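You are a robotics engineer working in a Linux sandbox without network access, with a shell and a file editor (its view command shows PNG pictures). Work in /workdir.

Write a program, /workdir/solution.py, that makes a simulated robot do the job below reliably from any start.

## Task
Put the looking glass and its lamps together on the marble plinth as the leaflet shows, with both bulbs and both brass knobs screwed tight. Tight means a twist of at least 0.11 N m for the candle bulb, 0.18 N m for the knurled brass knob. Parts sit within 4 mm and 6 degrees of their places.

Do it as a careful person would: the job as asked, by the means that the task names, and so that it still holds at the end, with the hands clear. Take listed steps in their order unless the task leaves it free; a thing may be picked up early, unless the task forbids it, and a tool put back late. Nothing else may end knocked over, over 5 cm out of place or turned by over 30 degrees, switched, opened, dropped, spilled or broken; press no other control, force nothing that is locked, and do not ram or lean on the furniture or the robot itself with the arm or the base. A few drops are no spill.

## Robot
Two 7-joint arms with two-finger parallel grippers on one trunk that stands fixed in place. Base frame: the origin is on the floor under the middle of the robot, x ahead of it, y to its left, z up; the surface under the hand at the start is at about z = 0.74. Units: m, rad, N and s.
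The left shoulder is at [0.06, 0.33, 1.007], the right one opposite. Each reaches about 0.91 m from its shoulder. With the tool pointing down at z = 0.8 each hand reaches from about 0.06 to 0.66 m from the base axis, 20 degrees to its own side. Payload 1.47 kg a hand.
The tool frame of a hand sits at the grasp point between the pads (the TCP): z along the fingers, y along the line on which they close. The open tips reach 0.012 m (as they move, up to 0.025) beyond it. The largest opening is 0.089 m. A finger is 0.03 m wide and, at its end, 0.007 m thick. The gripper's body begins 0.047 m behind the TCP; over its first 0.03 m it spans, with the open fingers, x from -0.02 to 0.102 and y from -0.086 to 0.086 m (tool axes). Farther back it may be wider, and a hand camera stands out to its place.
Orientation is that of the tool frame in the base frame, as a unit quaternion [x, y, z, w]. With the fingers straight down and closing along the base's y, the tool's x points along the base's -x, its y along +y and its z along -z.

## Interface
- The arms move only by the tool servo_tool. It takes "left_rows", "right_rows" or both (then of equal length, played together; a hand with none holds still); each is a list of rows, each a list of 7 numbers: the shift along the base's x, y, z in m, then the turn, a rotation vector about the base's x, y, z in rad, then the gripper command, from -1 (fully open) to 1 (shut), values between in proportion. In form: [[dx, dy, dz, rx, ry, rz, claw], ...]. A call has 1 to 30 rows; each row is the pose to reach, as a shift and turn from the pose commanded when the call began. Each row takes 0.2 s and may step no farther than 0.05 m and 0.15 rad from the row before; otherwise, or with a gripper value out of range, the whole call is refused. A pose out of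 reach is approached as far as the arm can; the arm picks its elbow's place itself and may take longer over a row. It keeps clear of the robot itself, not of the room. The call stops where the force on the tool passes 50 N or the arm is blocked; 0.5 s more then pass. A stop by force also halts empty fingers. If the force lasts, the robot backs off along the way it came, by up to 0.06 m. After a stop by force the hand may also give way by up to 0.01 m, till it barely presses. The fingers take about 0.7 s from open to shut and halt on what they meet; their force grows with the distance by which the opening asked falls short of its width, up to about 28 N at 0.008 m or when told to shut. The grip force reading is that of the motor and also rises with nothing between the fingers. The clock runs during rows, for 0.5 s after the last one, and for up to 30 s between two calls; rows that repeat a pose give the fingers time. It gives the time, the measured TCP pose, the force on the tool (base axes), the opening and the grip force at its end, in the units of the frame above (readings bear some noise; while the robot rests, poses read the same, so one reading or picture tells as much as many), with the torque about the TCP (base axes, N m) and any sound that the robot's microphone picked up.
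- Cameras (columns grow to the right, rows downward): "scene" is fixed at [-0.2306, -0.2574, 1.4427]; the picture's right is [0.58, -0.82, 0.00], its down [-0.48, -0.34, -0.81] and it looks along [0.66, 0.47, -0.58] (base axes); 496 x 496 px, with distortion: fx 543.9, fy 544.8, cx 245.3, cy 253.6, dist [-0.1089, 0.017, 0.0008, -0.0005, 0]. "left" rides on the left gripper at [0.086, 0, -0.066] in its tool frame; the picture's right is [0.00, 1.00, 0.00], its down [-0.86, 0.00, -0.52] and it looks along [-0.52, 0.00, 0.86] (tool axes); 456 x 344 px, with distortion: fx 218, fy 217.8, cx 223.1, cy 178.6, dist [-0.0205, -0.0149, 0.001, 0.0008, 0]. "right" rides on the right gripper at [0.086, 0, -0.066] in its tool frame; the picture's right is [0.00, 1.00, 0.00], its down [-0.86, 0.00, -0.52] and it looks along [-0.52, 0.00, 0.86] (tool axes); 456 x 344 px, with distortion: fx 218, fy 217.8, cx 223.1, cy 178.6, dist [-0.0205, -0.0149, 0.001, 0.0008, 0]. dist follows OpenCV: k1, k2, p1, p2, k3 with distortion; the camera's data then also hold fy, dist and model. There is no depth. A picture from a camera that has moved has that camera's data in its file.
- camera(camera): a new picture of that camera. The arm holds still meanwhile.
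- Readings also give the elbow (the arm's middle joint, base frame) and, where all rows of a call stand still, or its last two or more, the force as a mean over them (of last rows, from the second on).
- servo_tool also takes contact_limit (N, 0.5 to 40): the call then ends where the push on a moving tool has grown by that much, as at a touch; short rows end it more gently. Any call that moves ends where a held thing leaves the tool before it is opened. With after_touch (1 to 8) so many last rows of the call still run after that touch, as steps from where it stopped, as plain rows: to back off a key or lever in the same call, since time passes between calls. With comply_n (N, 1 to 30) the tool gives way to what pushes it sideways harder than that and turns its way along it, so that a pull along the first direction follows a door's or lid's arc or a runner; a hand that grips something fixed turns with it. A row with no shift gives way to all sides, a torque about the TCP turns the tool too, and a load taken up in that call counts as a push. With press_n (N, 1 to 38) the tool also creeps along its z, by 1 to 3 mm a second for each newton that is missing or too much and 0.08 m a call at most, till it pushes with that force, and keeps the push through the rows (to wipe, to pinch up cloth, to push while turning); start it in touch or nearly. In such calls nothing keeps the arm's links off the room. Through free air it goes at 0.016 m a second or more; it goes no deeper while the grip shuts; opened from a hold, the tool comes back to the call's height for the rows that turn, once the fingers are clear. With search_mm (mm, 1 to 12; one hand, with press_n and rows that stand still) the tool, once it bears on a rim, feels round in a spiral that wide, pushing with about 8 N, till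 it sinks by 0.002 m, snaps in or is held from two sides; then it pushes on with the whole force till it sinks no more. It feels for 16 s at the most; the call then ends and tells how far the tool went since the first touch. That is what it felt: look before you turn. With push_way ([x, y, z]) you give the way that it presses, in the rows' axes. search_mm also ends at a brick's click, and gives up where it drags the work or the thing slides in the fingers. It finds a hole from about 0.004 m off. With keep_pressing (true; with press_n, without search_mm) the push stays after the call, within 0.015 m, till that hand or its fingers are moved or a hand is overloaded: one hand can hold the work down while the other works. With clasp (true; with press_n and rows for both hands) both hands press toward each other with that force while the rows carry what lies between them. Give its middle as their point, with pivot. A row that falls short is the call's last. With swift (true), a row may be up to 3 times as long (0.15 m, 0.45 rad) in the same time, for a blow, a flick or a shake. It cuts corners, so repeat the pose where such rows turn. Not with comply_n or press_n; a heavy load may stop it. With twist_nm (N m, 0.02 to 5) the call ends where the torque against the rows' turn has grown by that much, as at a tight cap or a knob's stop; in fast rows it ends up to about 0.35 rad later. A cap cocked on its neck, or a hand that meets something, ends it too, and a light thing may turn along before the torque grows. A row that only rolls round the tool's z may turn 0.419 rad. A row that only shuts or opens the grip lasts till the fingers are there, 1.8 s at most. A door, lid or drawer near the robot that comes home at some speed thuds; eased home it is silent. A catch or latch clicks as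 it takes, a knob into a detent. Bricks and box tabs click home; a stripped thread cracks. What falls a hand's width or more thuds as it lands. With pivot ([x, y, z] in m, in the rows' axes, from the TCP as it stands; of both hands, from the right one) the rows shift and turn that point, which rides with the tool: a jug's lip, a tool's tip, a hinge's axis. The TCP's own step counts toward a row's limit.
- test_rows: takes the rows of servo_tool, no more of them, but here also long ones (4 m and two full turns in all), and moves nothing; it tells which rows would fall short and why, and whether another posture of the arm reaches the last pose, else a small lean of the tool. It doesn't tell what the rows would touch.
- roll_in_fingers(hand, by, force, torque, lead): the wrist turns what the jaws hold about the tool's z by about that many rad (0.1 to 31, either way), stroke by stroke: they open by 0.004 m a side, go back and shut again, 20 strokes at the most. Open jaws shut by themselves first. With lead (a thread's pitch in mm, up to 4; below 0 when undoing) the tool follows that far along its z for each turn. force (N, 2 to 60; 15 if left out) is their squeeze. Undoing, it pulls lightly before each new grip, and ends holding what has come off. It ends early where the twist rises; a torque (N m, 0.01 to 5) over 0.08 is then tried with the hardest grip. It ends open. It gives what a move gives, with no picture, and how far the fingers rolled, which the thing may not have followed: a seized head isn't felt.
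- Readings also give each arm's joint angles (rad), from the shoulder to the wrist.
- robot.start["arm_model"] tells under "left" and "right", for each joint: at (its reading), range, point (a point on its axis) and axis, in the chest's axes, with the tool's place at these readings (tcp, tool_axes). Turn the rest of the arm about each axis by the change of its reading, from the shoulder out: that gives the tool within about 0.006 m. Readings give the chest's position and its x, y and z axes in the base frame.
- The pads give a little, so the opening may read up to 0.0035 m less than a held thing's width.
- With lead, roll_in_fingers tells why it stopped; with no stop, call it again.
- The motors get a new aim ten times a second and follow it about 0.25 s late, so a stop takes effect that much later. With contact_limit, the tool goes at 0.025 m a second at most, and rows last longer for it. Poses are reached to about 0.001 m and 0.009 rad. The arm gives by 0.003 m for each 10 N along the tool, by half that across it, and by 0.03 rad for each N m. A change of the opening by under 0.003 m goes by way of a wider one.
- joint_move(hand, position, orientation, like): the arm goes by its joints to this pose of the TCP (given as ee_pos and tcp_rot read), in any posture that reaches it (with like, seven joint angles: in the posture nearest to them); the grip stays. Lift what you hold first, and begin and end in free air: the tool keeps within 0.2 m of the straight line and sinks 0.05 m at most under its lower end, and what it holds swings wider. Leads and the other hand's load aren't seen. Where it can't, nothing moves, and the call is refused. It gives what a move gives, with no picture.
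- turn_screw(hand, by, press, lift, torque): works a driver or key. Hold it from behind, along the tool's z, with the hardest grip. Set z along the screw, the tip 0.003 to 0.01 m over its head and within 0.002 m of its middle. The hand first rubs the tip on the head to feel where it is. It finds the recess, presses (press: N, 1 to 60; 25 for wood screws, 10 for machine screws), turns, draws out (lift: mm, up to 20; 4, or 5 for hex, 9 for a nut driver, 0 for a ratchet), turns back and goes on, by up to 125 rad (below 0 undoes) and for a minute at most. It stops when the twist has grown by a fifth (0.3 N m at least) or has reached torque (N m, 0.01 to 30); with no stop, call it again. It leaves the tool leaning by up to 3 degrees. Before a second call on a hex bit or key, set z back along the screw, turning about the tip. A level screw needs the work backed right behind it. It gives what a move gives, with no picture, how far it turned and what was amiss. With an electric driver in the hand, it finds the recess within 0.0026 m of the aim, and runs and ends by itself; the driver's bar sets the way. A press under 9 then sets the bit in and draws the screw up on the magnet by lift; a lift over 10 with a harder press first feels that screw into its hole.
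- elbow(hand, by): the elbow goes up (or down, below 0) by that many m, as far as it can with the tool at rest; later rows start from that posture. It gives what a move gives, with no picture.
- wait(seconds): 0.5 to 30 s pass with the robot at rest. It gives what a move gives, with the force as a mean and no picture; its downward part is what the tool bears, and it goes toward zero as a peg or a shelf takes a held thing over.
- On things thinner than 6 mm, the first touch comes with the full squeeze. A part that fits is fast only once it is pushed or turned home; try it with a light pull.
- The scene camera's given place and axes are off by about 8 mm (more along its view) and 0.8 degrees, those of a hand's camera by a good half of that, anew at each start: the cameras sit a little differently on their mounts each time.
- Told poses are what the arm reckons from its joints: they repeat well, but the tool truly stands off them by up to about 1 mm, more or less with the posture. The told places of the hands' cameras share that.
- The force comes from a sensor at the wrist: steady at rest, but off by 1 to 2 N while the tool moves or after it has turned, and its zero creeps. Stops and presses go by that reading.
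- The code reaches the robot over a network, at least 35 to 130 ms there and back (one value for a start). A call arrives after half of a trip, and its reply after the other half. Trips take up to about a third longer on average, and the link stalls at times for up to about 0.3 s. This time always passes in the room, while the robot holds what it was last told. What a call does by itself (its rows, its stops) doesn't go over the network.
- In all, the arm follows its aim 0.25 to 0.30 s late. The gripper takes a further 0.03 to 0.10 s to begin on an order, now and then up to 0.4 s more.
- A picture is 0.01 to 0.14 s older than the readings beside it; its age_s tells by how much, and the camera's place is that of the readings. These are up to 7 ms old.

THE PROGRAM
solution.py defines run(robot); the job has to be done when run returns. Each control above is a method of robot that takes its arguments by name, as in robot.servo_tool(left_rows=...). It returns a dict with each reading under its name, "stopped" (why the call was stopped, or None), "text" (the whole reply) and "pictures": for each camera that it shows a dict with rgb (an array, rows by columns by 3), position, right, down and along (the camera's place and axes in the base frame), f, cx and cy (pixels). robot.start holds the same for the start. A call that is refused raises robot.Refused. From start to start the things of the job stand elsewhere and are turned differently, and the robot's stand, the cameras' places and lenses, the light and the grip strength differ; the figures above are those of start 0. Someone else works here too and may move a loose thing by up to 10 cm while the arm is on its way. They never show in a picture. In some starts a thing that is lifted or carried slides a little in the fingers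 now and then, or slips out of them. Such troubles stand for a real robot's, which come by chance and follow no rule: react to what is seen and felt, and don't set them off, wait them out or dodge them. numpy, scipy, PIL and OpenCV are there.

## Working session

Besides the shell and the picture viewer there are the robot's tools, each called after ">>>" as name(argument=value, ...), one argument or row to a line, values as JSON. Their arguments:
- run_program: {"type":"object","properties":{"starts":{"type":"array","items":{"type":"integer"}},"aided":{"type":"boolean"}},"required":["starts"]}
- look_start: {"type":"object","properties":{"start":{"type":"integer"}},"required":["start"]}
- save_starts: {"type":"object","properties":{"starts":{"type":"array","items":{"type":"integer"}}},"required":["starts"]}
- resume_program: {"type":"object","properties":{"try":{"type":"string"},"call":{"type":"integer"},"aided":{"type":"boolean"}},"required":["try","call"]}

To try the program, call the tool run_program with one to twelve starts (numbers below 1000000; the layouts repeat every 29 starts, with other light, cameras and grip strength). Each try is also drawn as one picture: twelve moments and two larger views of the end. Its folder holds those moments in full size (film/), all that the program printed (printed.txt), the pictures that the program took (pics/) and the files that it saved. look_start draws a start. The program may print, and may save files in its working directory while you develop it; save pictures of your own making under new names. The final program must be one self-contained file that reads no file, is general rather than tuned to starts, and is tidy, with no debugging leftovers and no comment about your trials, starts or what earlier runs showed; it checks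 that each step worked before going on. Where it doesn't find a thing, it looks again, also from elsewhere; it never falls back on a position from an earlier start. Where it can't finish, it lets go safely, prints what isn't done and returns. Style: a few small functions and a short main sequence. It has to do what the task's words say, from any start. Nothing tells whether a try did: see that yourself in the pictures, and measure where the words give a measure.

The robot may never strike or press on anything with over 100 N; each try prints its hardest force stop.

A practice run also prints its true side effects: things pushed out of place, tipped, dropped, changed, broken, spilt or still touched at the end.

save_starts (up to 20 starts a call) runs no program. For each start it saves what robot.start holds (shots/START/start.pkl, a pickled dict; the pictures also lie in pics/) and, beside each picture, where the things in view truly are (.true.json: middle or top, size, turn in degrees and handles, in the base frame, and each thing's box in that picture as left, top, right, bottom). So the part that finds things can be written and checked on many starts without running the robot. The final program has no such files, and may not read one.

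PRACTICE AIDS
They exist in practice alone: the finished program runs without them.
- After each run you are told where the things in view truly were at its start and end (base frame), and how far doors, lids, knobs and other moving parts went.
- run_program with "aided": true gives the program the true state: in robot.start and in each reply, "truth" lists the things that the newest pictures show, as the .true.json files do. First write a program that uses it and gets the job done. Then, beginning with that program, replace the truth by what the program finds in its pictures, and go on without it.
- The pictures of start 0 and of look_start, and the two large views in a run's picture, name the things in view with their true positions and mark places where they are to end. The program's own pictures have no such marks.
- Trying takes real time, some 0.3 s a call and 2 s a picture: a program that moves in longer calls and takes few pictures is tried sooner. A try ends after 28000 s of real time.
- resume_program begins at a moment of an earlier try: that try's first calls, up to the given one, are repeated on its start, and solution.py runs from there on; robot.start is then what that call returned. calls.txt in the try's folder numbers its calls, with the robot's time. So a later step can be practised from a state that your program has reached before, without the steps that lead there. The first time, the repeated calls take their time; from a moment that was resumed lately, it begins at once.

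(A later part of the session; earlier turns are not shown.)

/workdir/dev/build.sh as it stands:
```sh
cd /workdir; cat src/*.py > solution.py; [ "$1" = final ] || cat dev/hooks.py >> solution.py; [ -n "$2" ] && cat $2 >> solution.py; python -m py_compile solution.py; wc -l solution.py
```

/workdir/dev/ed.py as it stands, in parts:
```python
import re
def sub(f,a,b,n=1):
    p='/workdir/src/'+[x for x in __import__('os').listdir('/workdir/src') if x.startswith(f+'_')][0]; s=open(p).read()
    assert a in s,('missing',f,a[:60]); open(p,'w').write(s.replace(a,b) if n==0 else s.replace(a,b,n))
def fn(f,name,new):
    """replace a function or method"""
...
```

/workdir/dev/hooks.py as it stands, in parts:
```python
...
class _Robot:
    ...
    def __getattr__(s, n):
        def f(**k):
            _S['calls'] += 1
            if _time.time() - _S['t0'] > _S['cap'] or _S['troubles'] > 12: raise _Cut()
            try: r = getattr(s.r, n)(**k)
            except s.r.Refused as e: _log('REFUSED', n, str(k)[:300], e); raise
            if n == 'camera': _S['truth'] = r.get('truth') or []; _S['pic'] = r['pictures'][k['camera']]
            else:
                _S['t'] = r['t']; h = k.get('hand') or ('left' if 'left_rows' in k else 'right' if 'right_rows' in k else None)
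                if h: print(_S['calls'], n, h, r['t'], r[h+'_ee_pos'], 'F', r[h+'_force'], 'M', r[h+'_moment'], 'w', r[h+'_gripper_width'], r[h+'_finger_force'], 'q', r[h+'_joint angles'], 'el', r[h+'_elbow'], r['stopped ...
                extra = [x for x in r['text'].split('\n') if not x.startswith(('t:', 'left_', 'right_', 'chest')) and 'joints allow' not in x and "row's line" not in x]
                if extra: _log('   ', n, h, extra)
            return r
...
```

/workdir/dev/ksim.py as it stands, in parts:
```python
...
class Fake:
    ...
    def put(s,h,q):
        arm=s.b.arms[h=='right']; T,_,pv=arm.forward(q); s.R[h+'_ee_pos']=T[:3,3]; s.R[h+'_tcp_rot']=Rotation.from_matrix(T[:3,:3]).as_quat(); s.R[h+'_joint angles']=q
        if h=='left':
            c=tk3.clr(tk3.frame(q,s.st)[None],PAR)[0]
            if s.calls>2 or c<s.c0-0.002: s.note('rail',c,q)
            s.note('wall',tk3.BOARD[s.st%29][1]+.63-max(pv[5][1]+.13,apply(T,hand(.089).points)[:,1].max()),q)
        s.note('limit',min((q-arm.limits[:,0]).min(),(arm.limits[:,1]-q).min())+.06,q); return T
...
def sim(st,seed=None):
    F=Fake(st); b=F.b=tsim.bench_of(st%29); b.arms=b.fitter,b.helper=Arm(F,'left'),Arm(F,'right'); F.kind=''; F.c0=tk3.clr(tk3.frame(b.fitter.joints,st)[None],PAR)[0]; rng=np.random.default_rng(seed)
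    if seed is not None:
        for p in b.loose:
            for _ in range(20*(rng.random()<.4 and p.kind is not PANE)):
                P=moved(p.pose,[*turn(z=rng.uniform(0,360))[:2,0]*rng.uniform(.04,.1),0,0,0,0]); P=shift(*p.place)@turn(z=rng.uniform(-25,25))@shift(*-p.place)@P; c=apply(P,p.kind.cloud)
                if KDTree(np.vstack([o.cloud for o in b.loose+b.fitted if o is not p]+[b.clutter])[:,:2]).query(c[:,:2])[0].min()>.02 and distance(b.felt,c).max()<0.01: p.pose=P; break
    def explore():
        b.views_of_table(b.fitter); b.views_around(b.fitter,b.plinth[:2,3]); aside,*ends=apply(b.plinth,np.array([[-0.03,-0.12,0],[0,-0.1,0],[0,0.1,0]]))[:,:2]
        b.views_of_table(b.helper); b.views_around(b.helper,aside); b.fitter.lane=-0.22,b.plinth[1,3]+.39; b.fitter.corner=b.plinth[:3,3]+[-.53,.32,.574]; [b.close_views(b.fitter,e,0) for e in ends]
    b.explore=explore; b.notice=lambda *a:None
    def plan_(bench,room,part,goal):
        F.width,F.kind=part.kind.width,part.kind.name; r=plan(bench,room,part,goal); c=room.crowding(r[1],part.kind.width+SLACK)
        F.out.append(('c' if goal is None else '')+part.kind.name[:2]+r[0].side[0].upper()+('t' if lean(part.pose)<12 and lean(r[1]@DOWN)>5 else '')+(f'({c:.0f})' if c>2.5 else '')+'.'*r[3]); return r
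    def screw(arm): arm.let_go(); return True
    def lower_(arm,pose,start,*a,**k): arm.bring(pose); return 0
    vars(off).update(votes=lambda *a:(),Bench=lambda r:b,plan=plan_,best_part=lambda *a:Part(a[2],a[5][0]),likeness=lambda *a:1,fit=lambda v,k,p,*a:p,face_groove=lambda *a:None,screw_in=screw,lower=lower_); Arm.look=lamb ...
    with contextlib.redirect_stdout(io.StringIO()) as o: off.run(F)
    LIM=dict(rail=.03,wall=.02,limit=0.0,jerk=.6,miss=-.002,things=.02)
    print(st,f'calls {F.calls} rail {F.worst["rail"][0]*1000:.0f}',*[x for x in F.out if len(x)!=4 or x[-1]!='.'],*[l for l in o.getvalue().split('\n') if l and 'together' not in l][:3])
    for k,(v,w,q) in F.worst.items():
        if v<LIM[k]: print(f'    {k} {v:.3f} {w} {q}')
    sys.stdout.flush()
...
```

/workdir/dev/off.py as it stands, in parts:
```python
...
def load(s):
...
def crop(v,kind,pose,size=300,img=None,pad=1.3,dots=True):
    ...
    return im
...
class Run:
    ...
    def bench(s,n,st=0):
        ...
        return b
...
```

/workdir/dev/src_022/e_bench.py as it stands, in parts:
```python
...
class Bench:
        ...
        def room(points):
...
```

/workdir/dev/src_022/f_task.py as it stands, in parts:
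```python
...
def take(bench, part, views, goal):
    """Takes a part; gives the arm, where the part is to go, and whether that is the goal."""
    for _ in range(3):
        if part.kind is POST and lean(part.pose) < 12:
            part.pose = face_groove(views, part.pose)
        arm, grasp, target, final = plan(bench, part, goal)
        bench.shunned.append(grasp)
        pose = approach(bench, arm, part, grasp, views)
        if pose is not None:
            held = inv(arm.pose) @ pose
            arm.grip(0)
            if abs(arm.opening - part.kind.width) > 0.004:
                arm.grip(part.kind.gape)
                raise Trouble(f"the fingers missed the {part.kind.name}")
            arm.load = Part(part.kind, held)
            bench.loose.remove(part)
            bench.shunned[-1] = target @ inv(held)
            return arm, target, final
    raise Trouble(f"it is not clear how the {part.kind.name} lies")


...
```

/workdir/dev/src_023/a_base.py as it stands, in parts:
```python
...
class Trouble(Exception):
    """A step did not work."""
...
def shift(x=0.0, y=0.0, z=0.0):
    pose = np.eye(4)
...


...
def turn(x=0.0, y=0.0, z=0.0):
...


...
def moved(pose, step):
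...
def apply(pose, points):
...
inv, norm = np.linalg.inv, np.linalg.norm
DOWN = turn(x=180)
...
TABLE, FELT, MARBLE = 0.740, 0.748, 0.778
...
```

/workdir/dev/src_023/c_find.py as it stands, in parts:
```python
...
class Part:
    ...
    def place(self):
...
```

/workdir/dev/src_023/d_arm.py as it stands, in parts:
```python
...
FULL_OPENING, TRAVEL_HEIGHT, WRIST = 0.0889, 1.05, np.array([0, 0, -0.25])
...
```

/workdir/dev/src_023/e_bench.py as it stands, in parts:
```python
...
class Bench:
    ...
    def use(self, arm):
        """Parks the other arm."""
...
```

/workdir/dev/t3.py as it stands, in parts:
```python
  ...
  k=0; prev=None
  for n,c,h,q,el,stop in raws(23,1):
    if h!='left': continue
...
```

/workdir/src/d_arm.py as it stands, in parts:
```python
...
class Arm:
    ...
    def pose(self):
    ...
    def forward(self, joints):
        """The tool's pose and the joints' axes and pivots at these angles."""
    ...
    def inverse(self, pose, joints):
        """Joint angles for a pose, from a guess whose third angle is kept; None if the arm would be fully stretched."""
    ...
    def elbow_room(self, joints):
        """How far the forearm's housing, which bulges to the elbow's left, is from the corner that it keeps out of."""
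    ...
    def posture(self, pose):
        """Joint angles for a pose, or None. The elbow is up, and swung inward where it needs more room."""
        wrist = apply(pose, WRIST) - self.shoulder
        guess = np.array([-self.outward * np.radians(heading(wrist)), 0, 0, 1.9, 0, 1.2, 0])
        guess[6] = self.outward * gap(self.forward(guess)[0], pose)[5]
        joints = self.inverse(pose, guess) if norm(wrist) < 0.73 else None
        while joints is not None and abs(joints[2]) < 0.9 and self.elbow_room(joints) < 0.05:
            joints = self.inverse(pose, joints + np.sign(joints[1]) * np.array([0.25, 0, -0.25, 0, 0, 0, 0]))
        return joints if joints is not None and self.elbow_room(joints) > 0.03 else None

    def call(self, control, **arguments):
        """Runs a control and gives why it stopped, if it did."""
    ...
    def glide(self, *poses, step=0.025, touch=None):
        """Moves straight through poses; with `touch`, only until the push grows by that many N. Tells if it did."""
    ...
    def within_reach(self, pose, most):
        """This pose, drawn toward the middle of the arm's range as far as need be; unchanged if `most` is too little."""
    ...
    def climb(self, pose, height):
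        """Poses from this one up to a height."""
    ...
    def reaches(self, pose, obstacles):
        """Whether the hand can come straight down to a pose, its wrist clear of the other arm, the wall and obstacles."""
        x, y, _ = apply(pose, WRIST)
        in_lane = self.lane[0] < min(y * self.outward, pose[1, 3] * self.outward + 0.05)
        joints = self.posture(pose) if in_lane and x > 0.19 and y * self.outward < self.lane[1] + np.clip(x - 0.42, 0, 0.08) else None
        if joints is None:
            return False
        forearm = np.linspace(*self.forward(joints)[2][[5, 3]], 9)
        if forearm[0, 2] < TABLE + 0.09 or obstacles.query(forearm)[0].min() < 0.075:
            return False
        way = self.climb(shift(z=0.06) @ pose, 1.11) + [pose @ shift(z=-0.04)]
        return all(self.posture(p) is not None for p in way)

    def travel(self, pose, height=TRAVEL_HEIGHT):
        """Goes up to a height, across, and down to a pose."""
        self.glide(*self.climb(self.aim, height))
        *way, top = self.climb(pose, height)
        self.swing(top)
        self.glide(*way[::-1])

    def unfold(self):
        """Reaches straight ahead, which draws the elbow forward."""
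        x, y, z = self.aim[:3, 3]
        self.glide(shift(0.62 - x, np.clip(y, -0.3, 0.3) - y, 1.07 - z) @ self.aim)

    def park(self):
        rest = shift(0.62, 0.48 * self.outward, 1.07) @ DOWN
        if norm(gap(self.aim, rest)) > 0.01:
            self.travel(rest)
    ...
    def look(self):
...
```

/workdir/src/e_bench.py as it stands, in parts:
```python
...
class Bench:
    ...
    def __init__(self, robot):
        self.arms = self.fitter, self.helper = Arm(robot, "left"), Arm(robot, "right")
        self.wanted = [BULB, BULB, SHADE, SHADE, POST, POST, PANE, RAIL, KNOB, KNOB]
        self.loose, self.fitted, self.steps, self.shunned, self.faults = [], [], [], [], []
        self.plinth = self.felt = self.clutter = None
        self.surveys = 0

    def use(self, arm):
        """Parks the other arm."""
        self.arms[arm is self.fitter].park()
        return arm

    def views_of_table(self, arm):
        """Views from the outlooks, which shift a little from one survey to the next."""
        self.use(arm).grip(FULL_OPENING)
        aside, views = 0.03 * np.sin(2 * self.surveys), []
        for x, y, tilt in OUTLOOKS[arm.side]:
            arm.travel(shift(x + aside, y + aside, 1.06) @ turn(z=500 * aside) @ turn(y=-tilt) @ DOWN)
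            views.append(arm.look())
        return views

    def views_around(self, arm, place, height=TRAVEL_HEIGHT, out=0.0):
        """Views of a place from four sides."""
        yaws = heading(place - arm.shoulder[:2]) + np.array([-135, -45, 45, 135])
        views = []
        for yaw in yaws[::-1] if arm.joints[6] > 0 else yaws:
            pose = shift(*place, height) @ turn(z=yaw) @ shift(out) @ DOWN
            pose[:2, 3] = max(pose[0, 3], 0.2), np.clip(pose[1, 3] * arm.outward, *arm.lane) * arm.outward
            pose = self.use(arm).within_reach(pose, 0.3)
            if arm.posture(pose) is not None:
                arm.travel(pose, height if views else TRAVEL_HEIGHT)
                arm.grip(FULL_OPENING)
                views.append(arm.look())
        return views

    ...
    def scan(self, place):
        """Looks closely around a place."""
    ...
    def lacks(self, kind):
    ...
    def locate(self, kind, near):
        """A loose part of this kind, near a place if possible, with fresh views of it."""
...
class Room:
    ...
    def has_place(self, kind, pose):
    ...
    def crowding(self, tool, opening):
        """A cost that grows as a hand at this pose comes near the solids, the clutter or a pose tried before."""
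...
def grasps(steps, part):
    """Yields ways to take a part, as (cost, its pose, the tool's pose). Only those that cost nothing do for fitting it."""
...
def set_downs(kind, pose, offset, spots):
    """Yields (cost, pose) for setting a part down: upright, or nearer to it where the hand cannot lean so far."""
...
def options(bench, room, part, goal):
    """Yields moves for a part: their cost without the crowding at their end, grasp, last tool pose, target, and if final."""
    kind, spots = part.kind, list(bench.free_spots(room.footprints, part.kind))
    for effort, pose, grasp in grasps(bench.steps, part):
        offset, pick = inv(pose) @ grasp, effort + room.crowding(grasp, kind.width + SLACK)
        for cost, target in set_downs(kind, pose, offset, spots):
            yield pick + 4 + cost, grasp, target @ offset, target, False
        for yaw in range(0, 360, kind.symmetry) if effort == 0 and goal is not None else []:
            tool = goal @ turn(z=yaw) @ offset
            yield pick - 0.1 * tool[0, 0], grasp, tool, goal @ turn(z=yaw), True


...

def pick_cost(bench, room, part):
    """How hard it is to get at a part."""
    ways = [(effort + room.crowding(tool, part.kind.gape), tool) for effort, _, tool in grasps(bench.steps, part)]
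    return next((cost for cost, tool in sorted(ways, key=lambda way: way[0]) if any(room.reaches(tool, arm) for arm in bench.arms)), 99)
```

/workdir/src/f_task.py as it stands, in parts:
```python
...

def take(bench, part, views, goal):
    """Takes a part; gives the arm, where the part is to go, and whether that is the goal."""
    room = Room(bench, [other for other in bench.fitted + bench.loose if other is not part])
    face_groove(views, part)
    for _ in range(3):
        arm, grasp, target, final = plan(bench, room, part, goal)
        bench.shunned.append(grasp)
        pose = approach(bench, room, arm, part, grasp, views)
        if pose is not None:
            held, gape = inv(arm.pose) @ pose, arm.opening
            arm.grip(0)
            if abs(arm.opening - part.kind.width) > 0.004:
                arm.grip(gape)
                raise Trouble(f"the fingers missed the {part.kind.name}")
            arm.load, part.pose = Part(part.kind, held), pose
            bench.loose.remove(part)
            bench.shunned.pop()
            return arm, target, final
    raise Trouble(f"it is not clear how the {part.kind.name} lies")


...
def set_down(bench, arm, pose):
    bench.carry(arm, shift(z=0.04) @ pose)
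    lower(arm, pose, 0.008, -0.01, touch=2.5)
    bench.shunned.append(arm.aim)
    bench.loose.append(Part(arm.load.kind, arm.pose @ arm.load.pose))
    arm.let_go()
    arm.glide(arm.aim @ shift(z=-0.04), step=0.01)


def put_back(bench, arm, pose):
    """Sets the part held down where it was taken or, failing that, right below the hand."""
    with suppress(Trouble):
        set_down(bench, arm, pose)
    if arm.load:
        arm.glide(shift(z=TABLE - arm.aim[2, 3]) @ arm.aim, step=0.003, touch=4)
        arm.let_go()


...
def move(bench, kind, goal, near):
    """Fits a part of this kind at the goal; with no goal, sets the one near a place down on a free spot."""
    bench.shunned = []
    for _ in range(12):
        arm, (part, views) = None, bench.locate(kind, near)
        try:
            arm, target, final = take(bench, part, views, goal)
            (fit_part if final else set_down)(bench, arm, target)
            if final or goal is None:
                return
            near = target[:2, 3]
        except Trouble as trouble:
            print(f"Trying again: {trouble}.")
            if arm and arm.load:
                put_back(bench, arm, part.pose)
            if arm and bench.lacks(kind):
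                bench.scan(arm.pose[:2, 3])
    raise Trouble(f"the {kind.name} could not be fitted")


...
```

```bash
cd /workdir/dev; python - <<'E'
from ed import *
fn('d','swing','''
    def jump(self, pose):
        """Goes to a pose by the joints."""
        stopped = self.call("joint_move", hand=self.side, position=pose[:3, 3].tolist(), like=self.posture(pose).tolist(),
                            orientation=Rotation.from_matrix(pose[:3, :3]).as_quat().tolist())
        self.aim = self.pose if stopped else pose
        if stopped:
            raise Trouble(stopped)

    def risk(self, poses, height):
        """By how much the elbow lacks room, or the tool sinks under a height, if the arm jumps through these poses."""
        stops = [self.joints, *map(self.posture, poses)]
        if any(joints is None for joints in stops):
            return np.inf
        way = np.linspace(stops[:-1], stops[1:], 9)[1:].reshape(-1, 7)
        return max(max(0, 0.025 - self.elbow_room(joints), height - 0.02 - self.forward(joints)[0][2, 3]) for joints in way)
''')
fn('d','travel','''
    def travel(self, pose, height=TRAVEL_HEIGHT):
        """Goes up to a height, across, with a detour if need be, and down to a pose."""
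        self.glide(*self.climb(self.aim, height))
        *way, top = self.climb(pose, height)
        routes = [[top]]
        if self.posture(top) is None:
            raise Trouble("a pose is out of reach")
        if self.risk([top], height):
            middle = self.climb(self.forward((self.joints + self.posture(top)) / 2)[0], height)[-1]
            routes += [[shift(x, y) @ middle, top] for y in (0, -0.1, -0.2) for x in (0, 0.07, -0.07)]
        for stop in min(routes, key=lambda route: self.risk(route, height)):
            self.jump(stop)
        self.glide(*way[::-1])
''')
sub('d',"self.elbow_room(joints) < 0.05:","self.elbow_room(joints) < 0.08:")
sub('d',"""        while joints is not None and abs(joints[2]) < 0.9 and self.elbow_room(joints) < 0.08:
            joints = self.inverse(pose, joints + np.sign(joints[1]) * np.array([0.25, 0, -0.25, 0, 0, 0, 0]))
        return joints if joints is not None and self.elbow_room(joints) > 0.03 else None""",
"""        for _ in range(3):
            if joints is None or self.elbow_room(joints) > 0.08:
                return joints
            joints = self.inverse(pose, joints + np.sign(joints[1]) * np.array([0.3, 0, -0.3, 0, 0, 0, 0]))
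        return joints if joints is not None and self.elbow_room(joints) > 0.03 else None""")
sub('d',"self.glide(shift(0.62 - x, np.clip(y, -0.3, 0.3) - y, 1.07 - z) @ self.aim)","self.glide(moved(self.aim, [0.62 - x, np.clip(y, -0.3, 0.3) - y, 1.07 - z, 0, 0, -self.outward * self.joints[6] / 3]))")
E
sed -i "s/s.note('rail',c,q)/s.note('rail',c,q); s.note('rail'+sys._getframe(1).f_code.co_name[0],c,q)/; s/LIM=dict(rail=.03,/LIM=dict(rail=-1,rails=.022,railj=.022,/; s/jerk=.6/jerk=.45/; s/things=.02/things=.012/" ksim.py
export OMP_NUM_THREADS=1; time (python ksim.py "[1,3,13,14,10,0]" 2>&1 | tail -40 & python ksim.py "[21,25,28,17,9,18]" 2>&1 | tail -40; wait)
```

```text
1 calls 386 rail 29 buR poL poL knR knR
3 calls 415 rail 10 buR buL shR shR poL poL
    limit -0.229 approach/glide:rail [-0.45  0.36  0.82  2.36 -0.48  0.59]
    railj 0.017 locate/scan/views_around/jump:bulb [-1.14  0.03  0.65  2.14  1.23  1.41]
    rails 0.010 locate/scan/views_around/glide:bulb [-1.25  0.1   0.66  2.12  1.27  1.44]
13 calls 415 rail 17 buR shR shR poL poL poLt
    railj 0.017 approach/jump:post [ 0.15 -0.12 -0.35  1.84  0.27  1.45]
14 calls 359 rail 33 shR poL poL knR
10 calls 423 rail 27 buR buLt shR poL poL raLt knLt
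0 calls 318 rail 74 poL poL
21 calls 365 rail 29 buR(3) poL poL raL
25 calls 393 rail 29 shR poL poL knR(4) knR
28 calls 380 rail 0 buR cknL shR poL poL
    railj 0.000 views_of_table/jump: [ 1.01 -0.57 -0.63  1.74 -0.02  1.37]
17 calls 359 rail 60 buR shR poL poL
9 calls 362 rail 66 shR poL poL raRt
18 calls 357 rail 49 poL poL knLt knR
real	2m43.995s
user	5m21.797s
sys	0m0.195s
```

```bash
cd /workdir/dev; python - <<'E'
from ed import *
fn('d','risk','''
    def risk(self, joints, poses, height=0):
        """By how much the elbow lacks room, or the tool sinks under a height, on a way by the joints through poses."""
        stops = [joints, *map(self.posture, poses)]
        if any(stop is None for stop in stops):
            return np.inf
        way = np.linspace(stops[:-1], stops[1:], 9 if height else 3)[1:].reshape(-1, 7)
        return max(max(0, 0.03 - self.elbow_room(q), height and height - 0.02 - self.forward(q)[0][2, 3]) for q in way)
''')
sub('d',"if self.risk([top], height):","if self.risk(self.joints, [top], height):")
sub('d',"self.risk(route, height))","self.risk(self.joints, route, height))")
sub('d',"""        if forearm[0, 2] < TABLE + 0.09 or obstacles.query(forearm)[0].min() < 0.075:
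            return False
        way = self.climb(shift(z=0.06) @ pose, 1.11) + [pose @ shift(z=-0.04)]
        return all(self.posture(p) is not None for p in way)""",
"""        if abs(joints[6]) > 2.65 or forearm[0, 2] < TABLE + 0.09 or obstacles.query(forearm)[0].min() < 0.075:
            return False
        return not self.risk(joints, [pose @ shift(z=-0.04), *self.climb(shift(z=0.06) @ pose, 1.11)])""")
sub('d',"-self.outward * self.joints[6] / 3]))\n","-self.outward * self.joints[6] / 3]))\n        self.jump(self.aim)\n")
E
export OMP_NUM_THREADS=1; time (python ksim.py "[3,13,2,4,5,6,7,8,11,12,15,16,32]" 2>&1 | tail -40 & python ksim.py "[28,14,19,20,22,23,24,26,27,1,10,21,9]" 2>&1 | tail -40; wait)
```

```text
28 calls 384 rail 39 buR cknL shR poL poL
14 calls 362 rail 34 shR poL poL knR
19 calls 343 rail 41 cknL poL poL
20 calls 371 rail 29 buR shR poL poL
22 calls 366 rail 29 shR poL poL knR
23 calls 365 rail 57 poL poL raL knRt
24 calls 387 rail 29 shR shR poL poL knL(4). knLt
26 calls 383 rail 51 shR poL cknL poL raR knL(3).
27 calls 389 rail 40 shR poL poL raR knRt
    jerk 0.198 set_down/carry/glide:post [ 1.06 -0.06  0.    2.17  0.62 -0.02]
1 calls 388 rail 29 buR poL poL knR knR
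10 calls 425 rail 34 buR buLt shR poL poL raLt knLt
21 calls 368 rail 29 buR(3) poL poL raL
    jerk 0.201 set_down/carry/glide:post [ 1.06 -0.06  0.    2.17  0.63 -0.02]
9 calls 364 rail 66 shL poL poL raRt
3 calls 421 rail 26 buR buL shR shR poL poL
13 calls 397 rail 26 buR shR shR poL poL
2 calls 413 rail 29 buR shR shR poL poL knLt
4 calls 347 rail 29 poL poL knR
5 calls 385 rail 41 buR poL poL raL knR knL(4).
6 calls 449 rail 89 buR(3) shL poL cknL(4) poL raR knLt knL
7 calls 456 rail 19 buLt cknL buR shR poL poL raR knR
    railj 0.019 locate/scan/views_around/jump:knob [ 0.25 -0.57  0.3   1.94  0.35  1.67]
8 calls 370 rail 37 buR shR poL poL
11 calls 362 rail 35 shR poL poL raL
12 calls 369 rail 29 buR poL poL knR
15 calls 383 rail 35 buR poL poL knLt knR
16 calls 368 rail 29 shR poL poL knR
32 calls 421 rail 26 buR buL shR shR poL poL
real	6m43.827s
user	12m47.301s
sys	0m0.333s
```

```bash
cd /workdir/dev; python - <<'E'
from ed import *
fn('d','risk','''
    def route(self, joints, poses, count):
        """Joint angles on the way from these through poses, so many to each; none if a pose is out of reach."""
        stops = [joints, *map(self.posture, poses)]
        return [] if any(q is None for q in stops) else list(np.vstack(np.linspace(stops[:-1], stops[1:], count + 1)[1:]))

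    def risk(self, poses, height):
        """By how much the elbow lacks room, or the tool sinks under a height, if the arm jumps through these poses."""
        return max((max(0, 0.03 - self.elbow_room(q), height - 0.02 - self.forward(q)[0][2, 3])
                    for q in self.route(self.joints, poses, 8)), default=np.inf)
''')
sub('d',"if self.risk(self.joints, [top], height):","if self.risk([top], height):")
sub('d',"key=lambda route: self.risk(self.joints, route, height))","key=partial(self.risk, height=height))")
sub('d',"""        if abs(joints[6]) > 2.65 or forearm[0, 2]""","""        if forearm[0, 2]""")
sub('d',"""        return not self.risk(joints, [pose @ shift(z=-0.04), *self.climb(shift(z=0.06) @ pose, 1.11)])""",
"""        way = self.route(joints, [pose @ shift(z=-0.04), *self.climb(shift(z=0.06) @ pose, 1.11)], 2)
        return way and all(self.elbow_room(q) > 0.03 and abs(q[5]) > 0.12 and abs(q[6]) < 2.7 for q in way)""")
E
cd ../runs; grep -v "stops so far" 023_start25/log.txt | awk -F'[|]c' '{split($2,a,"|"); if (a[1]>=285 && a[1]<=545) print}' | cut -c1-170; for s in 6 9 18; do grep -B2 -A3 "not where" 023_start$s/log.txt | grep -v Trying| cut -c1-150; done
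```

```text
[647|c287|v66]   confirm 0.70 [-0.   0.7  0.1] goal shade@[0.5151 0.2522 0.8385] lean 0.0 ERR [ 0.1 -0.8  0.5] true tilt 180
[647|c287|v66] == MOVE knob None real 770 cpu 70
[667|c302|v70]   found 0.65 knob@[0.6567 0.0819 0.7546] lean 180.0 ERR [ 0.7 -0.1  0.6] true tilt 180
[667|c302|v70]   plan left pick [0.654 0.087] yaw 120 tilt 30 c 10.0 -> [0.37  0.01  0.762] lean 92 
[684|c310|v71] TROUBLE the hand met something on its way to the knob
[703|c325|v75]   found 0.63 knob@[0.6566 0.0819 0.7546] lean 180.0 ERR [ 0.6 -0.1  0.6] true tilt 180
[703|c325|v75]   plan left pick [0.654 0.077] yaw -120 tilt 30 c 10.3 -> [0.37  0.01  0.762] lean 92 
[720|c336|v77]   approach  knob@[0.6558 0.0814 0.7546] lean 180.0 ERR [-0.2 -0.6  0.6] true tilt 180 like [0.73, 0.46]
[725|c340|v77] REFUSED joint_move {'hand': 'left', 'position': [0.3672877141091492, 0.007160919919338454, 1.05], 'like': [1.3598850331835113, 0.6027157028533631, 0.0, 1.9
[725|c340|v77] TROUBLE joint_move was refused: it found no way there; nothing moved
[736|c346|v77]   lower -> 0.7 [-0.3, 0.1, 0.1]
[759|c364|v81]   found 0.63 knob@[0.657  0.0826 0.7546] lean 180.0 ERR [ 0.  -0.4  0.6] true tilt 180
[759|c364|v81]   plan left pick [0.654 0.077] yaw -120 tilt 30 c 12.9 -> [0.37  0.01  0.762] lean 92 
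[779|c375|v83]   approach  knob@[0.6563 0.0819 0.7546] lean 180.0 ERR [-0.7 -1.1  0.6] true tilt 180 like [0.82, 0.49]
[784|c379|v83] REFUSED joint_move {'hand': 'left', 'position': [0.3684330023288355, 0.007893406153466176, 1.05], 'like': [1.3566369312357056, 0.6030856358354258, 0.0, 1.9
[784|c379|v83] TROUBLE joint_move was refused: it found no way there; nothing moved
[797|c385|v83]   lower -> 0.1 [0.3, 0.0, 0.5]
[820|c403|v87]   found 0.64 knob@[0.6577 0.0825 0.7546] lean 180.0 ERR [ 0.7 -0.5  0.6] true tilt 180
[820|c403|v87]   plan left pick [0.655 0.088] yaw 120 tilt 30 c 13.4 -> [0.37  0.01  0.762] lean 92 
[836|c414|v89]   approach  knob@[0.6574 0.0828 0.7546] lean 180.0 ERR [ 0.4 -0.2  0.6] true tilt 180 like [0.79, 0.54]
[849|c421|v89]   lower -> 6.4 [-0.1, -0.4, 0.3]
[853|c424|v89] == MOVE post [0.5151 0.0442 0.756 ] real 1020 cpu 82
[874|c439|v93]   found 0.72 post@[0.4251 0.4682 0.758 ] lean 90.0 ERR [0.1 0.2 0. ] true tilt 90 yaw 86.3/-90.0
[874|c439|v93]   found 0.65 post@[0.4249 0.398  0.758 ] lean 90.0 ERR [-0.1 -0.   0. ] true tilt 90 yaw -160.0/-90.0
[874|c439|v93]   plan left pick [0.391 0.398] yaw -0 tilt 30 c 0.5 -> [0.35  0.36  0.748] lean 0 
[898|c450|v95]   approach  post@[0.4249 0.3981 0.758 ] lean 90.0 ERR [-0.1  0.1  0. ] true tilt 90 yaw 8.4/-90.0 like [0.86, 0.45]
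[913|c456|v95]   lower -> -0.2 [-0.1, -0.3, 0.2]
[936|c475|v99]   found 0.46 post@[0.3492 0.3601 0.848 ] lean 0.0 ERR [0.2 0.1 0. ] true tilt 0 yaw 69.2/-15.0
[936|c475|v99]   found 0.53 knob@[0.4191 0.265  0.7627] lean 0.0 ERR [ 0.1 -0.   0.7] true tilt 0
[936|c475|v99]   plan left pick [0.349 0.36 ] yaw -21 tilt 0 c 0.1 -> [0.515 0.044 0.756] lean 0 FINAL
[954|c486|v101]   approach  post@[0.3493 0.3601 0.848 ] lean 0.0 ERR [0.3 0.1 0. ] true tilt 0 yaw 73.7/-15.0 like [0.78, 0.81]
[971|c493|v101]   lower -> 0.3 [0.0, 0.3, 0.2]
[982|c497|v101]   lower -> -0.1 [-0.1, -0.4, 0.3]
[988|c504|v103]   confirm 0.64 [-0.1 -1.7 -1.9] goal post@[0.5151 0.0442 0.856 ] lean 0.0 ERR [ 0.1 -0.8  0. ] true tilt 0 yaw 180.0/90.0
[988|c504|v103] == MOVE post [0.5151 0.1922 0.756 ] real 1199 cpu 95
[1008|c519|v107]   found 0.67 post@[0.4249 0.4682 0.758 ] lean 90.0 ERR [-0.1  0.2  0. ] true tilt 90 yaw -81.3/-90.0
[1008|c519|v107]   plan left pick [0.421 0.468] yaw 180 tilt 30 c 0.5 -> [0.34  0.46  0.748] lean 0 
[1027|c525|v108] TROUBLE the post is not where it was seen
[1047|c540|v112]   found 0.73 post@[0.4118 0.3999 0.758 ] lean 90.0 ERR [-0.2 -0.1  0. ] true tilt 90 yaw 76.0/-87.0
[936|c449|v96]   found 0.65 post@[0.3746 0.5681 0.758 ] lean 90.0 ERR [-0.4  0.1  0. ] true tilt 90 yaw 111.4/-90.0
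[936|c449|v96]   plan left pick [0.371 0.568] yaw 180 tilt 30 c 0.5 -> [0.29  0.56  0.748] lean 0 
[948|c455|v97] TROUBLE the post is not where it was seen
[969|c470|v101]   found 0.52 post@[0.351  0.4822 0.758 ] lean 90.0 ERR [-0.   0.2  0. ] true tilt 90 yaw 86.4/-101.0
[991|c484|v105]   found 0.66 post@[0.3512 0.4821 0.758 ] lean 90.0 ERR [0.2 0.1 0. ] true tilt 90 yaw 167.1/-101.0
[991|c484|v105]   plan left pick [0.347 0.483] yaw 169 tilt 30 c 0.3 -> [0.29  0.56  0.748] lean 0 
[849|c390|v85]     servo_tool left ['head pan, tilt: [0.229, 0.993]']
[850|c391|v85]     wait None ['head pan, tilt: [0.229, 0.993]']
[850|c392|v86] TROUBLE the post is not where it was seen
[854|c393|v86]     servo_tool left ['head pan, tilt: [0.229, 0.993]']
[856|c394|v86]     joint_move left ['head pan, tilt: [0.229, 0.993]']
[858|c395|v86]     servo_tool left ['head pan, tilt: [0.229, 0.993]']
[1325|c626|v130]   found 0.64 knob@[ 0.4795 -0.1698  0.7627] lean 0.0 ERR [-0.5  0.2  0.7] true tilt 0
[1325|c626|v130]   plan left pick [ 0.48 -0.17] yaw -135 tilt 0 c 0.1 -> [0.464 0.241 0.946] lean 0 FINAL
[1345|c637|v132] TROUBLE the knob is not where it was seen
[1368|c652|v136]   found 0.59 knob@[ 0.4644 -0.1219  0.7627] lean 0.0 ERR [-0.6  0.1  0.7] true tilt 0
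[1389|c666|v140]   found 0.57 knob@[ 0.4646 -0.1218  0.7627] lean 0.0 ERR [-0.4  0.2  0.7] true tilt 0
[1389|c666|v140]   plan left pick [ 0.465 -0.122] yaw -90 tilt 0 c 0.1 -> [0.464 0.241 0.946] lean 0 FINAL
```

```bash
cd /workdir/dev; python - <<'E'
from off import *
import json
H=[]
for s in range(40):
    d=pickle.load(open(f'/workdir/shots/{s}/start.pkl','rb'))
    ks=[k for k in d if not k.startswith(('left','right'))]
    H.append((s,tuple(d['pictures']),tuple(np.round(d['chest position'],3).tolist()),[k for k in ks if 'head' in k]))
import collections
G=collections.defaultdict(list)
for s,*r in H: G[str(r)].append(s)
for k,v in G.items(): print(k,v)
E
sed -i 's/raws(23,1)/raws(23,9)/; s/shots\/1/shots\/9/' t3.py; cp -r ../src /tmp/src_new; cp src_023/* ../src/; python t3.py | tail -12; cp /tmp/src_new/* ../src/; python -c "
from PIL import Image
Image.open('/workdir/runs/023_start9/film.png').crop((0,0,1280,600)).save('/workdir/v/a.jpg',quality=90)"
```

```text
[('scene', 'right', 'left'), (-0.0, 0.0, 1.007), []] [0, 1, 4, 12, 14, 22, 24, 28, 37, 38]
[('scene', 'right', 'left'), (-0.0, -0.0, 1.007), []] [2, 7, 16, 17, 18, 23, 33, 34, 39]
[('scene', 'right', 'left'), (0.0, 0.0, 1.007), []] [3, 5, 6, 8, 15, 27, 30, 32]
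[('scene', 'right', 'left'), (0.0, 0.0, 1.007), ['head pan, tilt']] [9]
[('scene', 'right', 'left'), (0.0, -0.0, 1.007), []] [10, 11, 13, 19, 20, 21, 25, 26, 29, 31, 35, 36]
13 [-0.201 -0.115  0.213] -> [-0.339 -0.009 -0.009] asked [-0.018 -0.01  -0.329] [0.107 0.347 1.3  ] False
70 [-0.077  0.047  0.564] -> [0.239 0.045 0.244] asked [0.481 0.044 0.   ] [0.12  0.302 1.297] False
73 [0.239 0.045 0.244] -> [0.272 0.044 0.211] asked [0.481 0.043 0.   ] [0.119 0.302 1.298] False
76 [0.272 0.044 0.211] -> [0.305 0.04  0.178] asked [0.482 0.039 0.   ] [0.118 0.302 1.298] False
94 [-0.311 -0.262  0.3  ] -> [-0.248  0.044 -0.108] asked [ 0.     0.047 -0.364] [0.122 0.351 1.297] False
122 [0.864 0.171 0.049] -> [ 0.208 -0.016  0.335] asked [-0.03  -0.018  0.571] [0.1   0.304 1.301] False
714 [-0.339 -0.241  0.543] -> [-0.316  0.04  -0.038] asked [ 0.     0.043 -0.363] [0.12  0.352 1.298] False
7
```

View /workdir/v/a.jpg

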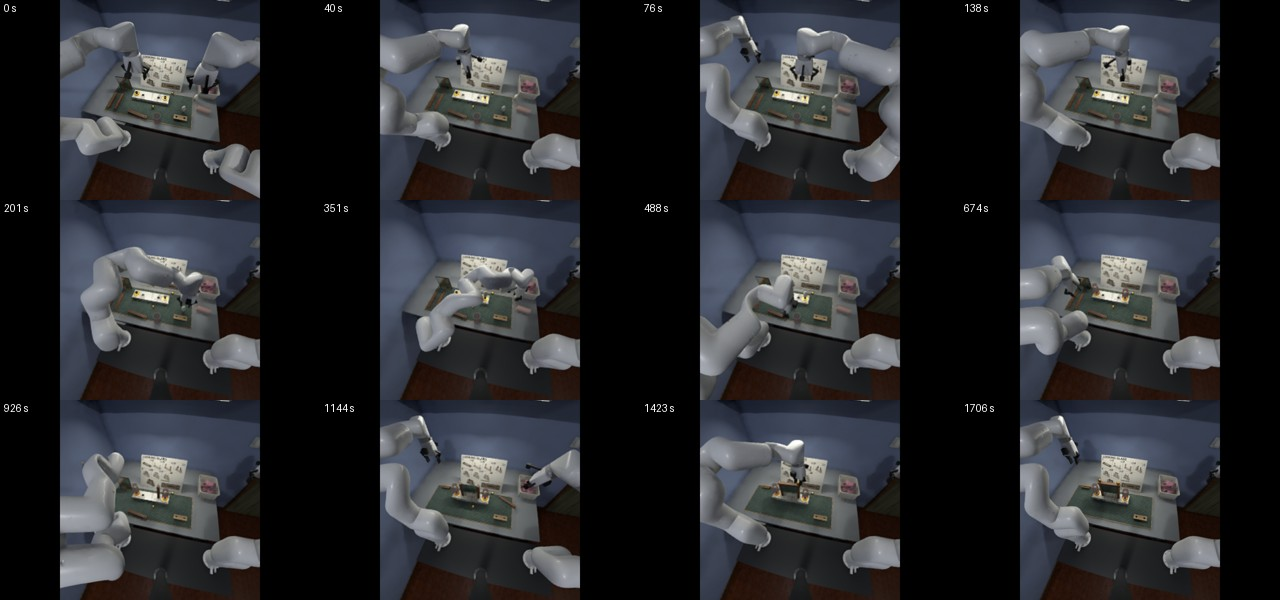

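```bash
cd /workdir/dev; python - <<'E'
from ed import *
sub('e',"""            arm.travel(shift(x + aside, y + aside, 1.06) @ turn(z=500 * aside) @ turn(y=-tilt) @ DOWN)
            views.append(arm.look())
""","""            with suppress(Trouble):
                arm.travel(shift(x + aside, y + aside, 1.06) @ turn(z=500 * aside) @ turn(y=-tilt) @ DOWN)
                views.append(arm.look())
""")
sub('e',"""            pose = self.use(arm).within_reach(pose, 0.3)
            if arm.posture(pose) is not None:
                arm.travel(pose, height if views else TRAVEL_HEIGHT)
""","""            with suppress(Trouble):
                self.use(arm).travel(arm.within_reach(pose, 0.3), height if views else TRAVEL_HEIGHT)
""")
sub('e',"""            yield pick + 4 + cost, grasp, target @ offset, target, False
""","""            tool = target @ offset
            yield pick + 4 + cost + 8 * max(0, 0.3 - apply(tool, WRIST)[0]), grasp, tool, target, False
""")
fn('e','pick_cost','''
def pick_cost(bench, room, part):
    """How hard it is to get at a part in such a way that it can be set down."""
    ways = [(effort + room.crowding(tool, part.kind.gape), tool) for effort, pose, tool in grasps(bench.steps, part)
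            if any(set_downs(part.kind, pose, inv(pose) @ tool, [(0, ())]))]
    return next((cost for cost, tool in sorted(ways, key=lambda way: way[0]) if any(room.reaches(tool, arm) for arm in bench.arms)), 99)
''')
sub('f',"""            bench.shunned.pop()
            return arm, target, final
""","""            bench.shunned[-1] = target @ inv(held)
            lift_off(bench, room, arm, part)
            return arm, target, final
""")
sub('f',"""def take(bench""",'''def lift_off(bench, room, arm, part):
    """Lifts the part held a little and, where there is room, takes it in from the table's edge."""
    ways = [shift(x, 0, 0.02 + x / 3) for x in np.arange(0, max(bench.plinth[0, 3] - 0.13 - part.place[0], 0.01), 0.02)]
    free = itertools.takewhile(lambda way: room.has_place(part.kind, way @ part.pose)
                               and room.crowding(way @ arm.aim, part.kind.width) < 2, ways[1:])
    arm.glide(*[way @ arm.aim for way in (ways[0], *free)])


def take(bench''')
sub('f',"""    bench.shunned.append(arm.aim)
""","")
E
grep -n "shunned" ../src/*.py
```

```text
../src/e_bench.py:17:        self.loose, self.fitted, self.steps, self.shunned, self.faults = [], [], [], [], []
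../src/e_bench.py:161:        self.shunned, self.reached = bench.shunned, {}
../src/e_bench.py:177:        tried = sum(np.exp(-norm((tool - pose) * [3, 3, 3, 30]) ** 2) for pose in self.shunned)
../src/f_task.py:42:        bench.shunned.append(grasp)
../src/f_task.py:52:            bench.shunned[-1] = target @ inv(held)
../src/f_task.py:157:    bench.shunned = []
```

```bash
cd /workdir/dev; python - <<'E'
from ed import *
sub('e',"""        self.arms[arm is self.fitter].park()
        return arm""","""        self.arms[arm is self.fitter].park()
        self.arm = arm
        return arm""")
sub('e',"self.plinth = self.felt = self.clutter = None","self.arm = self.plinth = self.felt = self.clutter = None")
sub('f',"        arm, (part, views) = None, bench.locate(kind, near)","        part, views = bench.locate(kind, near)")
sub('f',"""            if arm and arm.load:
                put_back(bench, arm, part.pose)
            if arm and bench.lacks(kind):
                bench.scan(arm.pose[:2, 3])""","""            if bench.arm.load:
                put_back(bench, bench.arm, part.pose)
            if bench.lacks(kind):
                bench.scan(bench.arm.pose[:2, 3])""")
E
sed -i "s/'chest'))/'chest', 'head', 'stops so far', 'hardest'))/" hooks.py
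export OMP_NUM_THREADS=1; time (python ksim.py "[6,25,3,21]" 2>&1 | tail -40 & python ksim.py "[1,27,9,18]" 2>&1 | tail -40; wait); sh build.sh
```

```text
1 calls 427 rail 29 buR poL poL knR knR knL
27 calls 404 rail 36 shR poL poL raR knRt
9 calls 378 rail 66 shL poL poL raRt
18 calls 373 rail 49 poL poL knLt knR
6 calls 466 rail 89 buR(3) shL poL poL raR knL(5) knL knLt
25 calls 407 rail 29 shR poL poL knR(4) knL
3 calls 435 rail 26 buR buL shR shR poL poL
21 calls 381 rail 39 buL(3) poL poL raL
1169 solution.py
real	2m20.646s
user	4m25.815s
sys	0m0.228s
```

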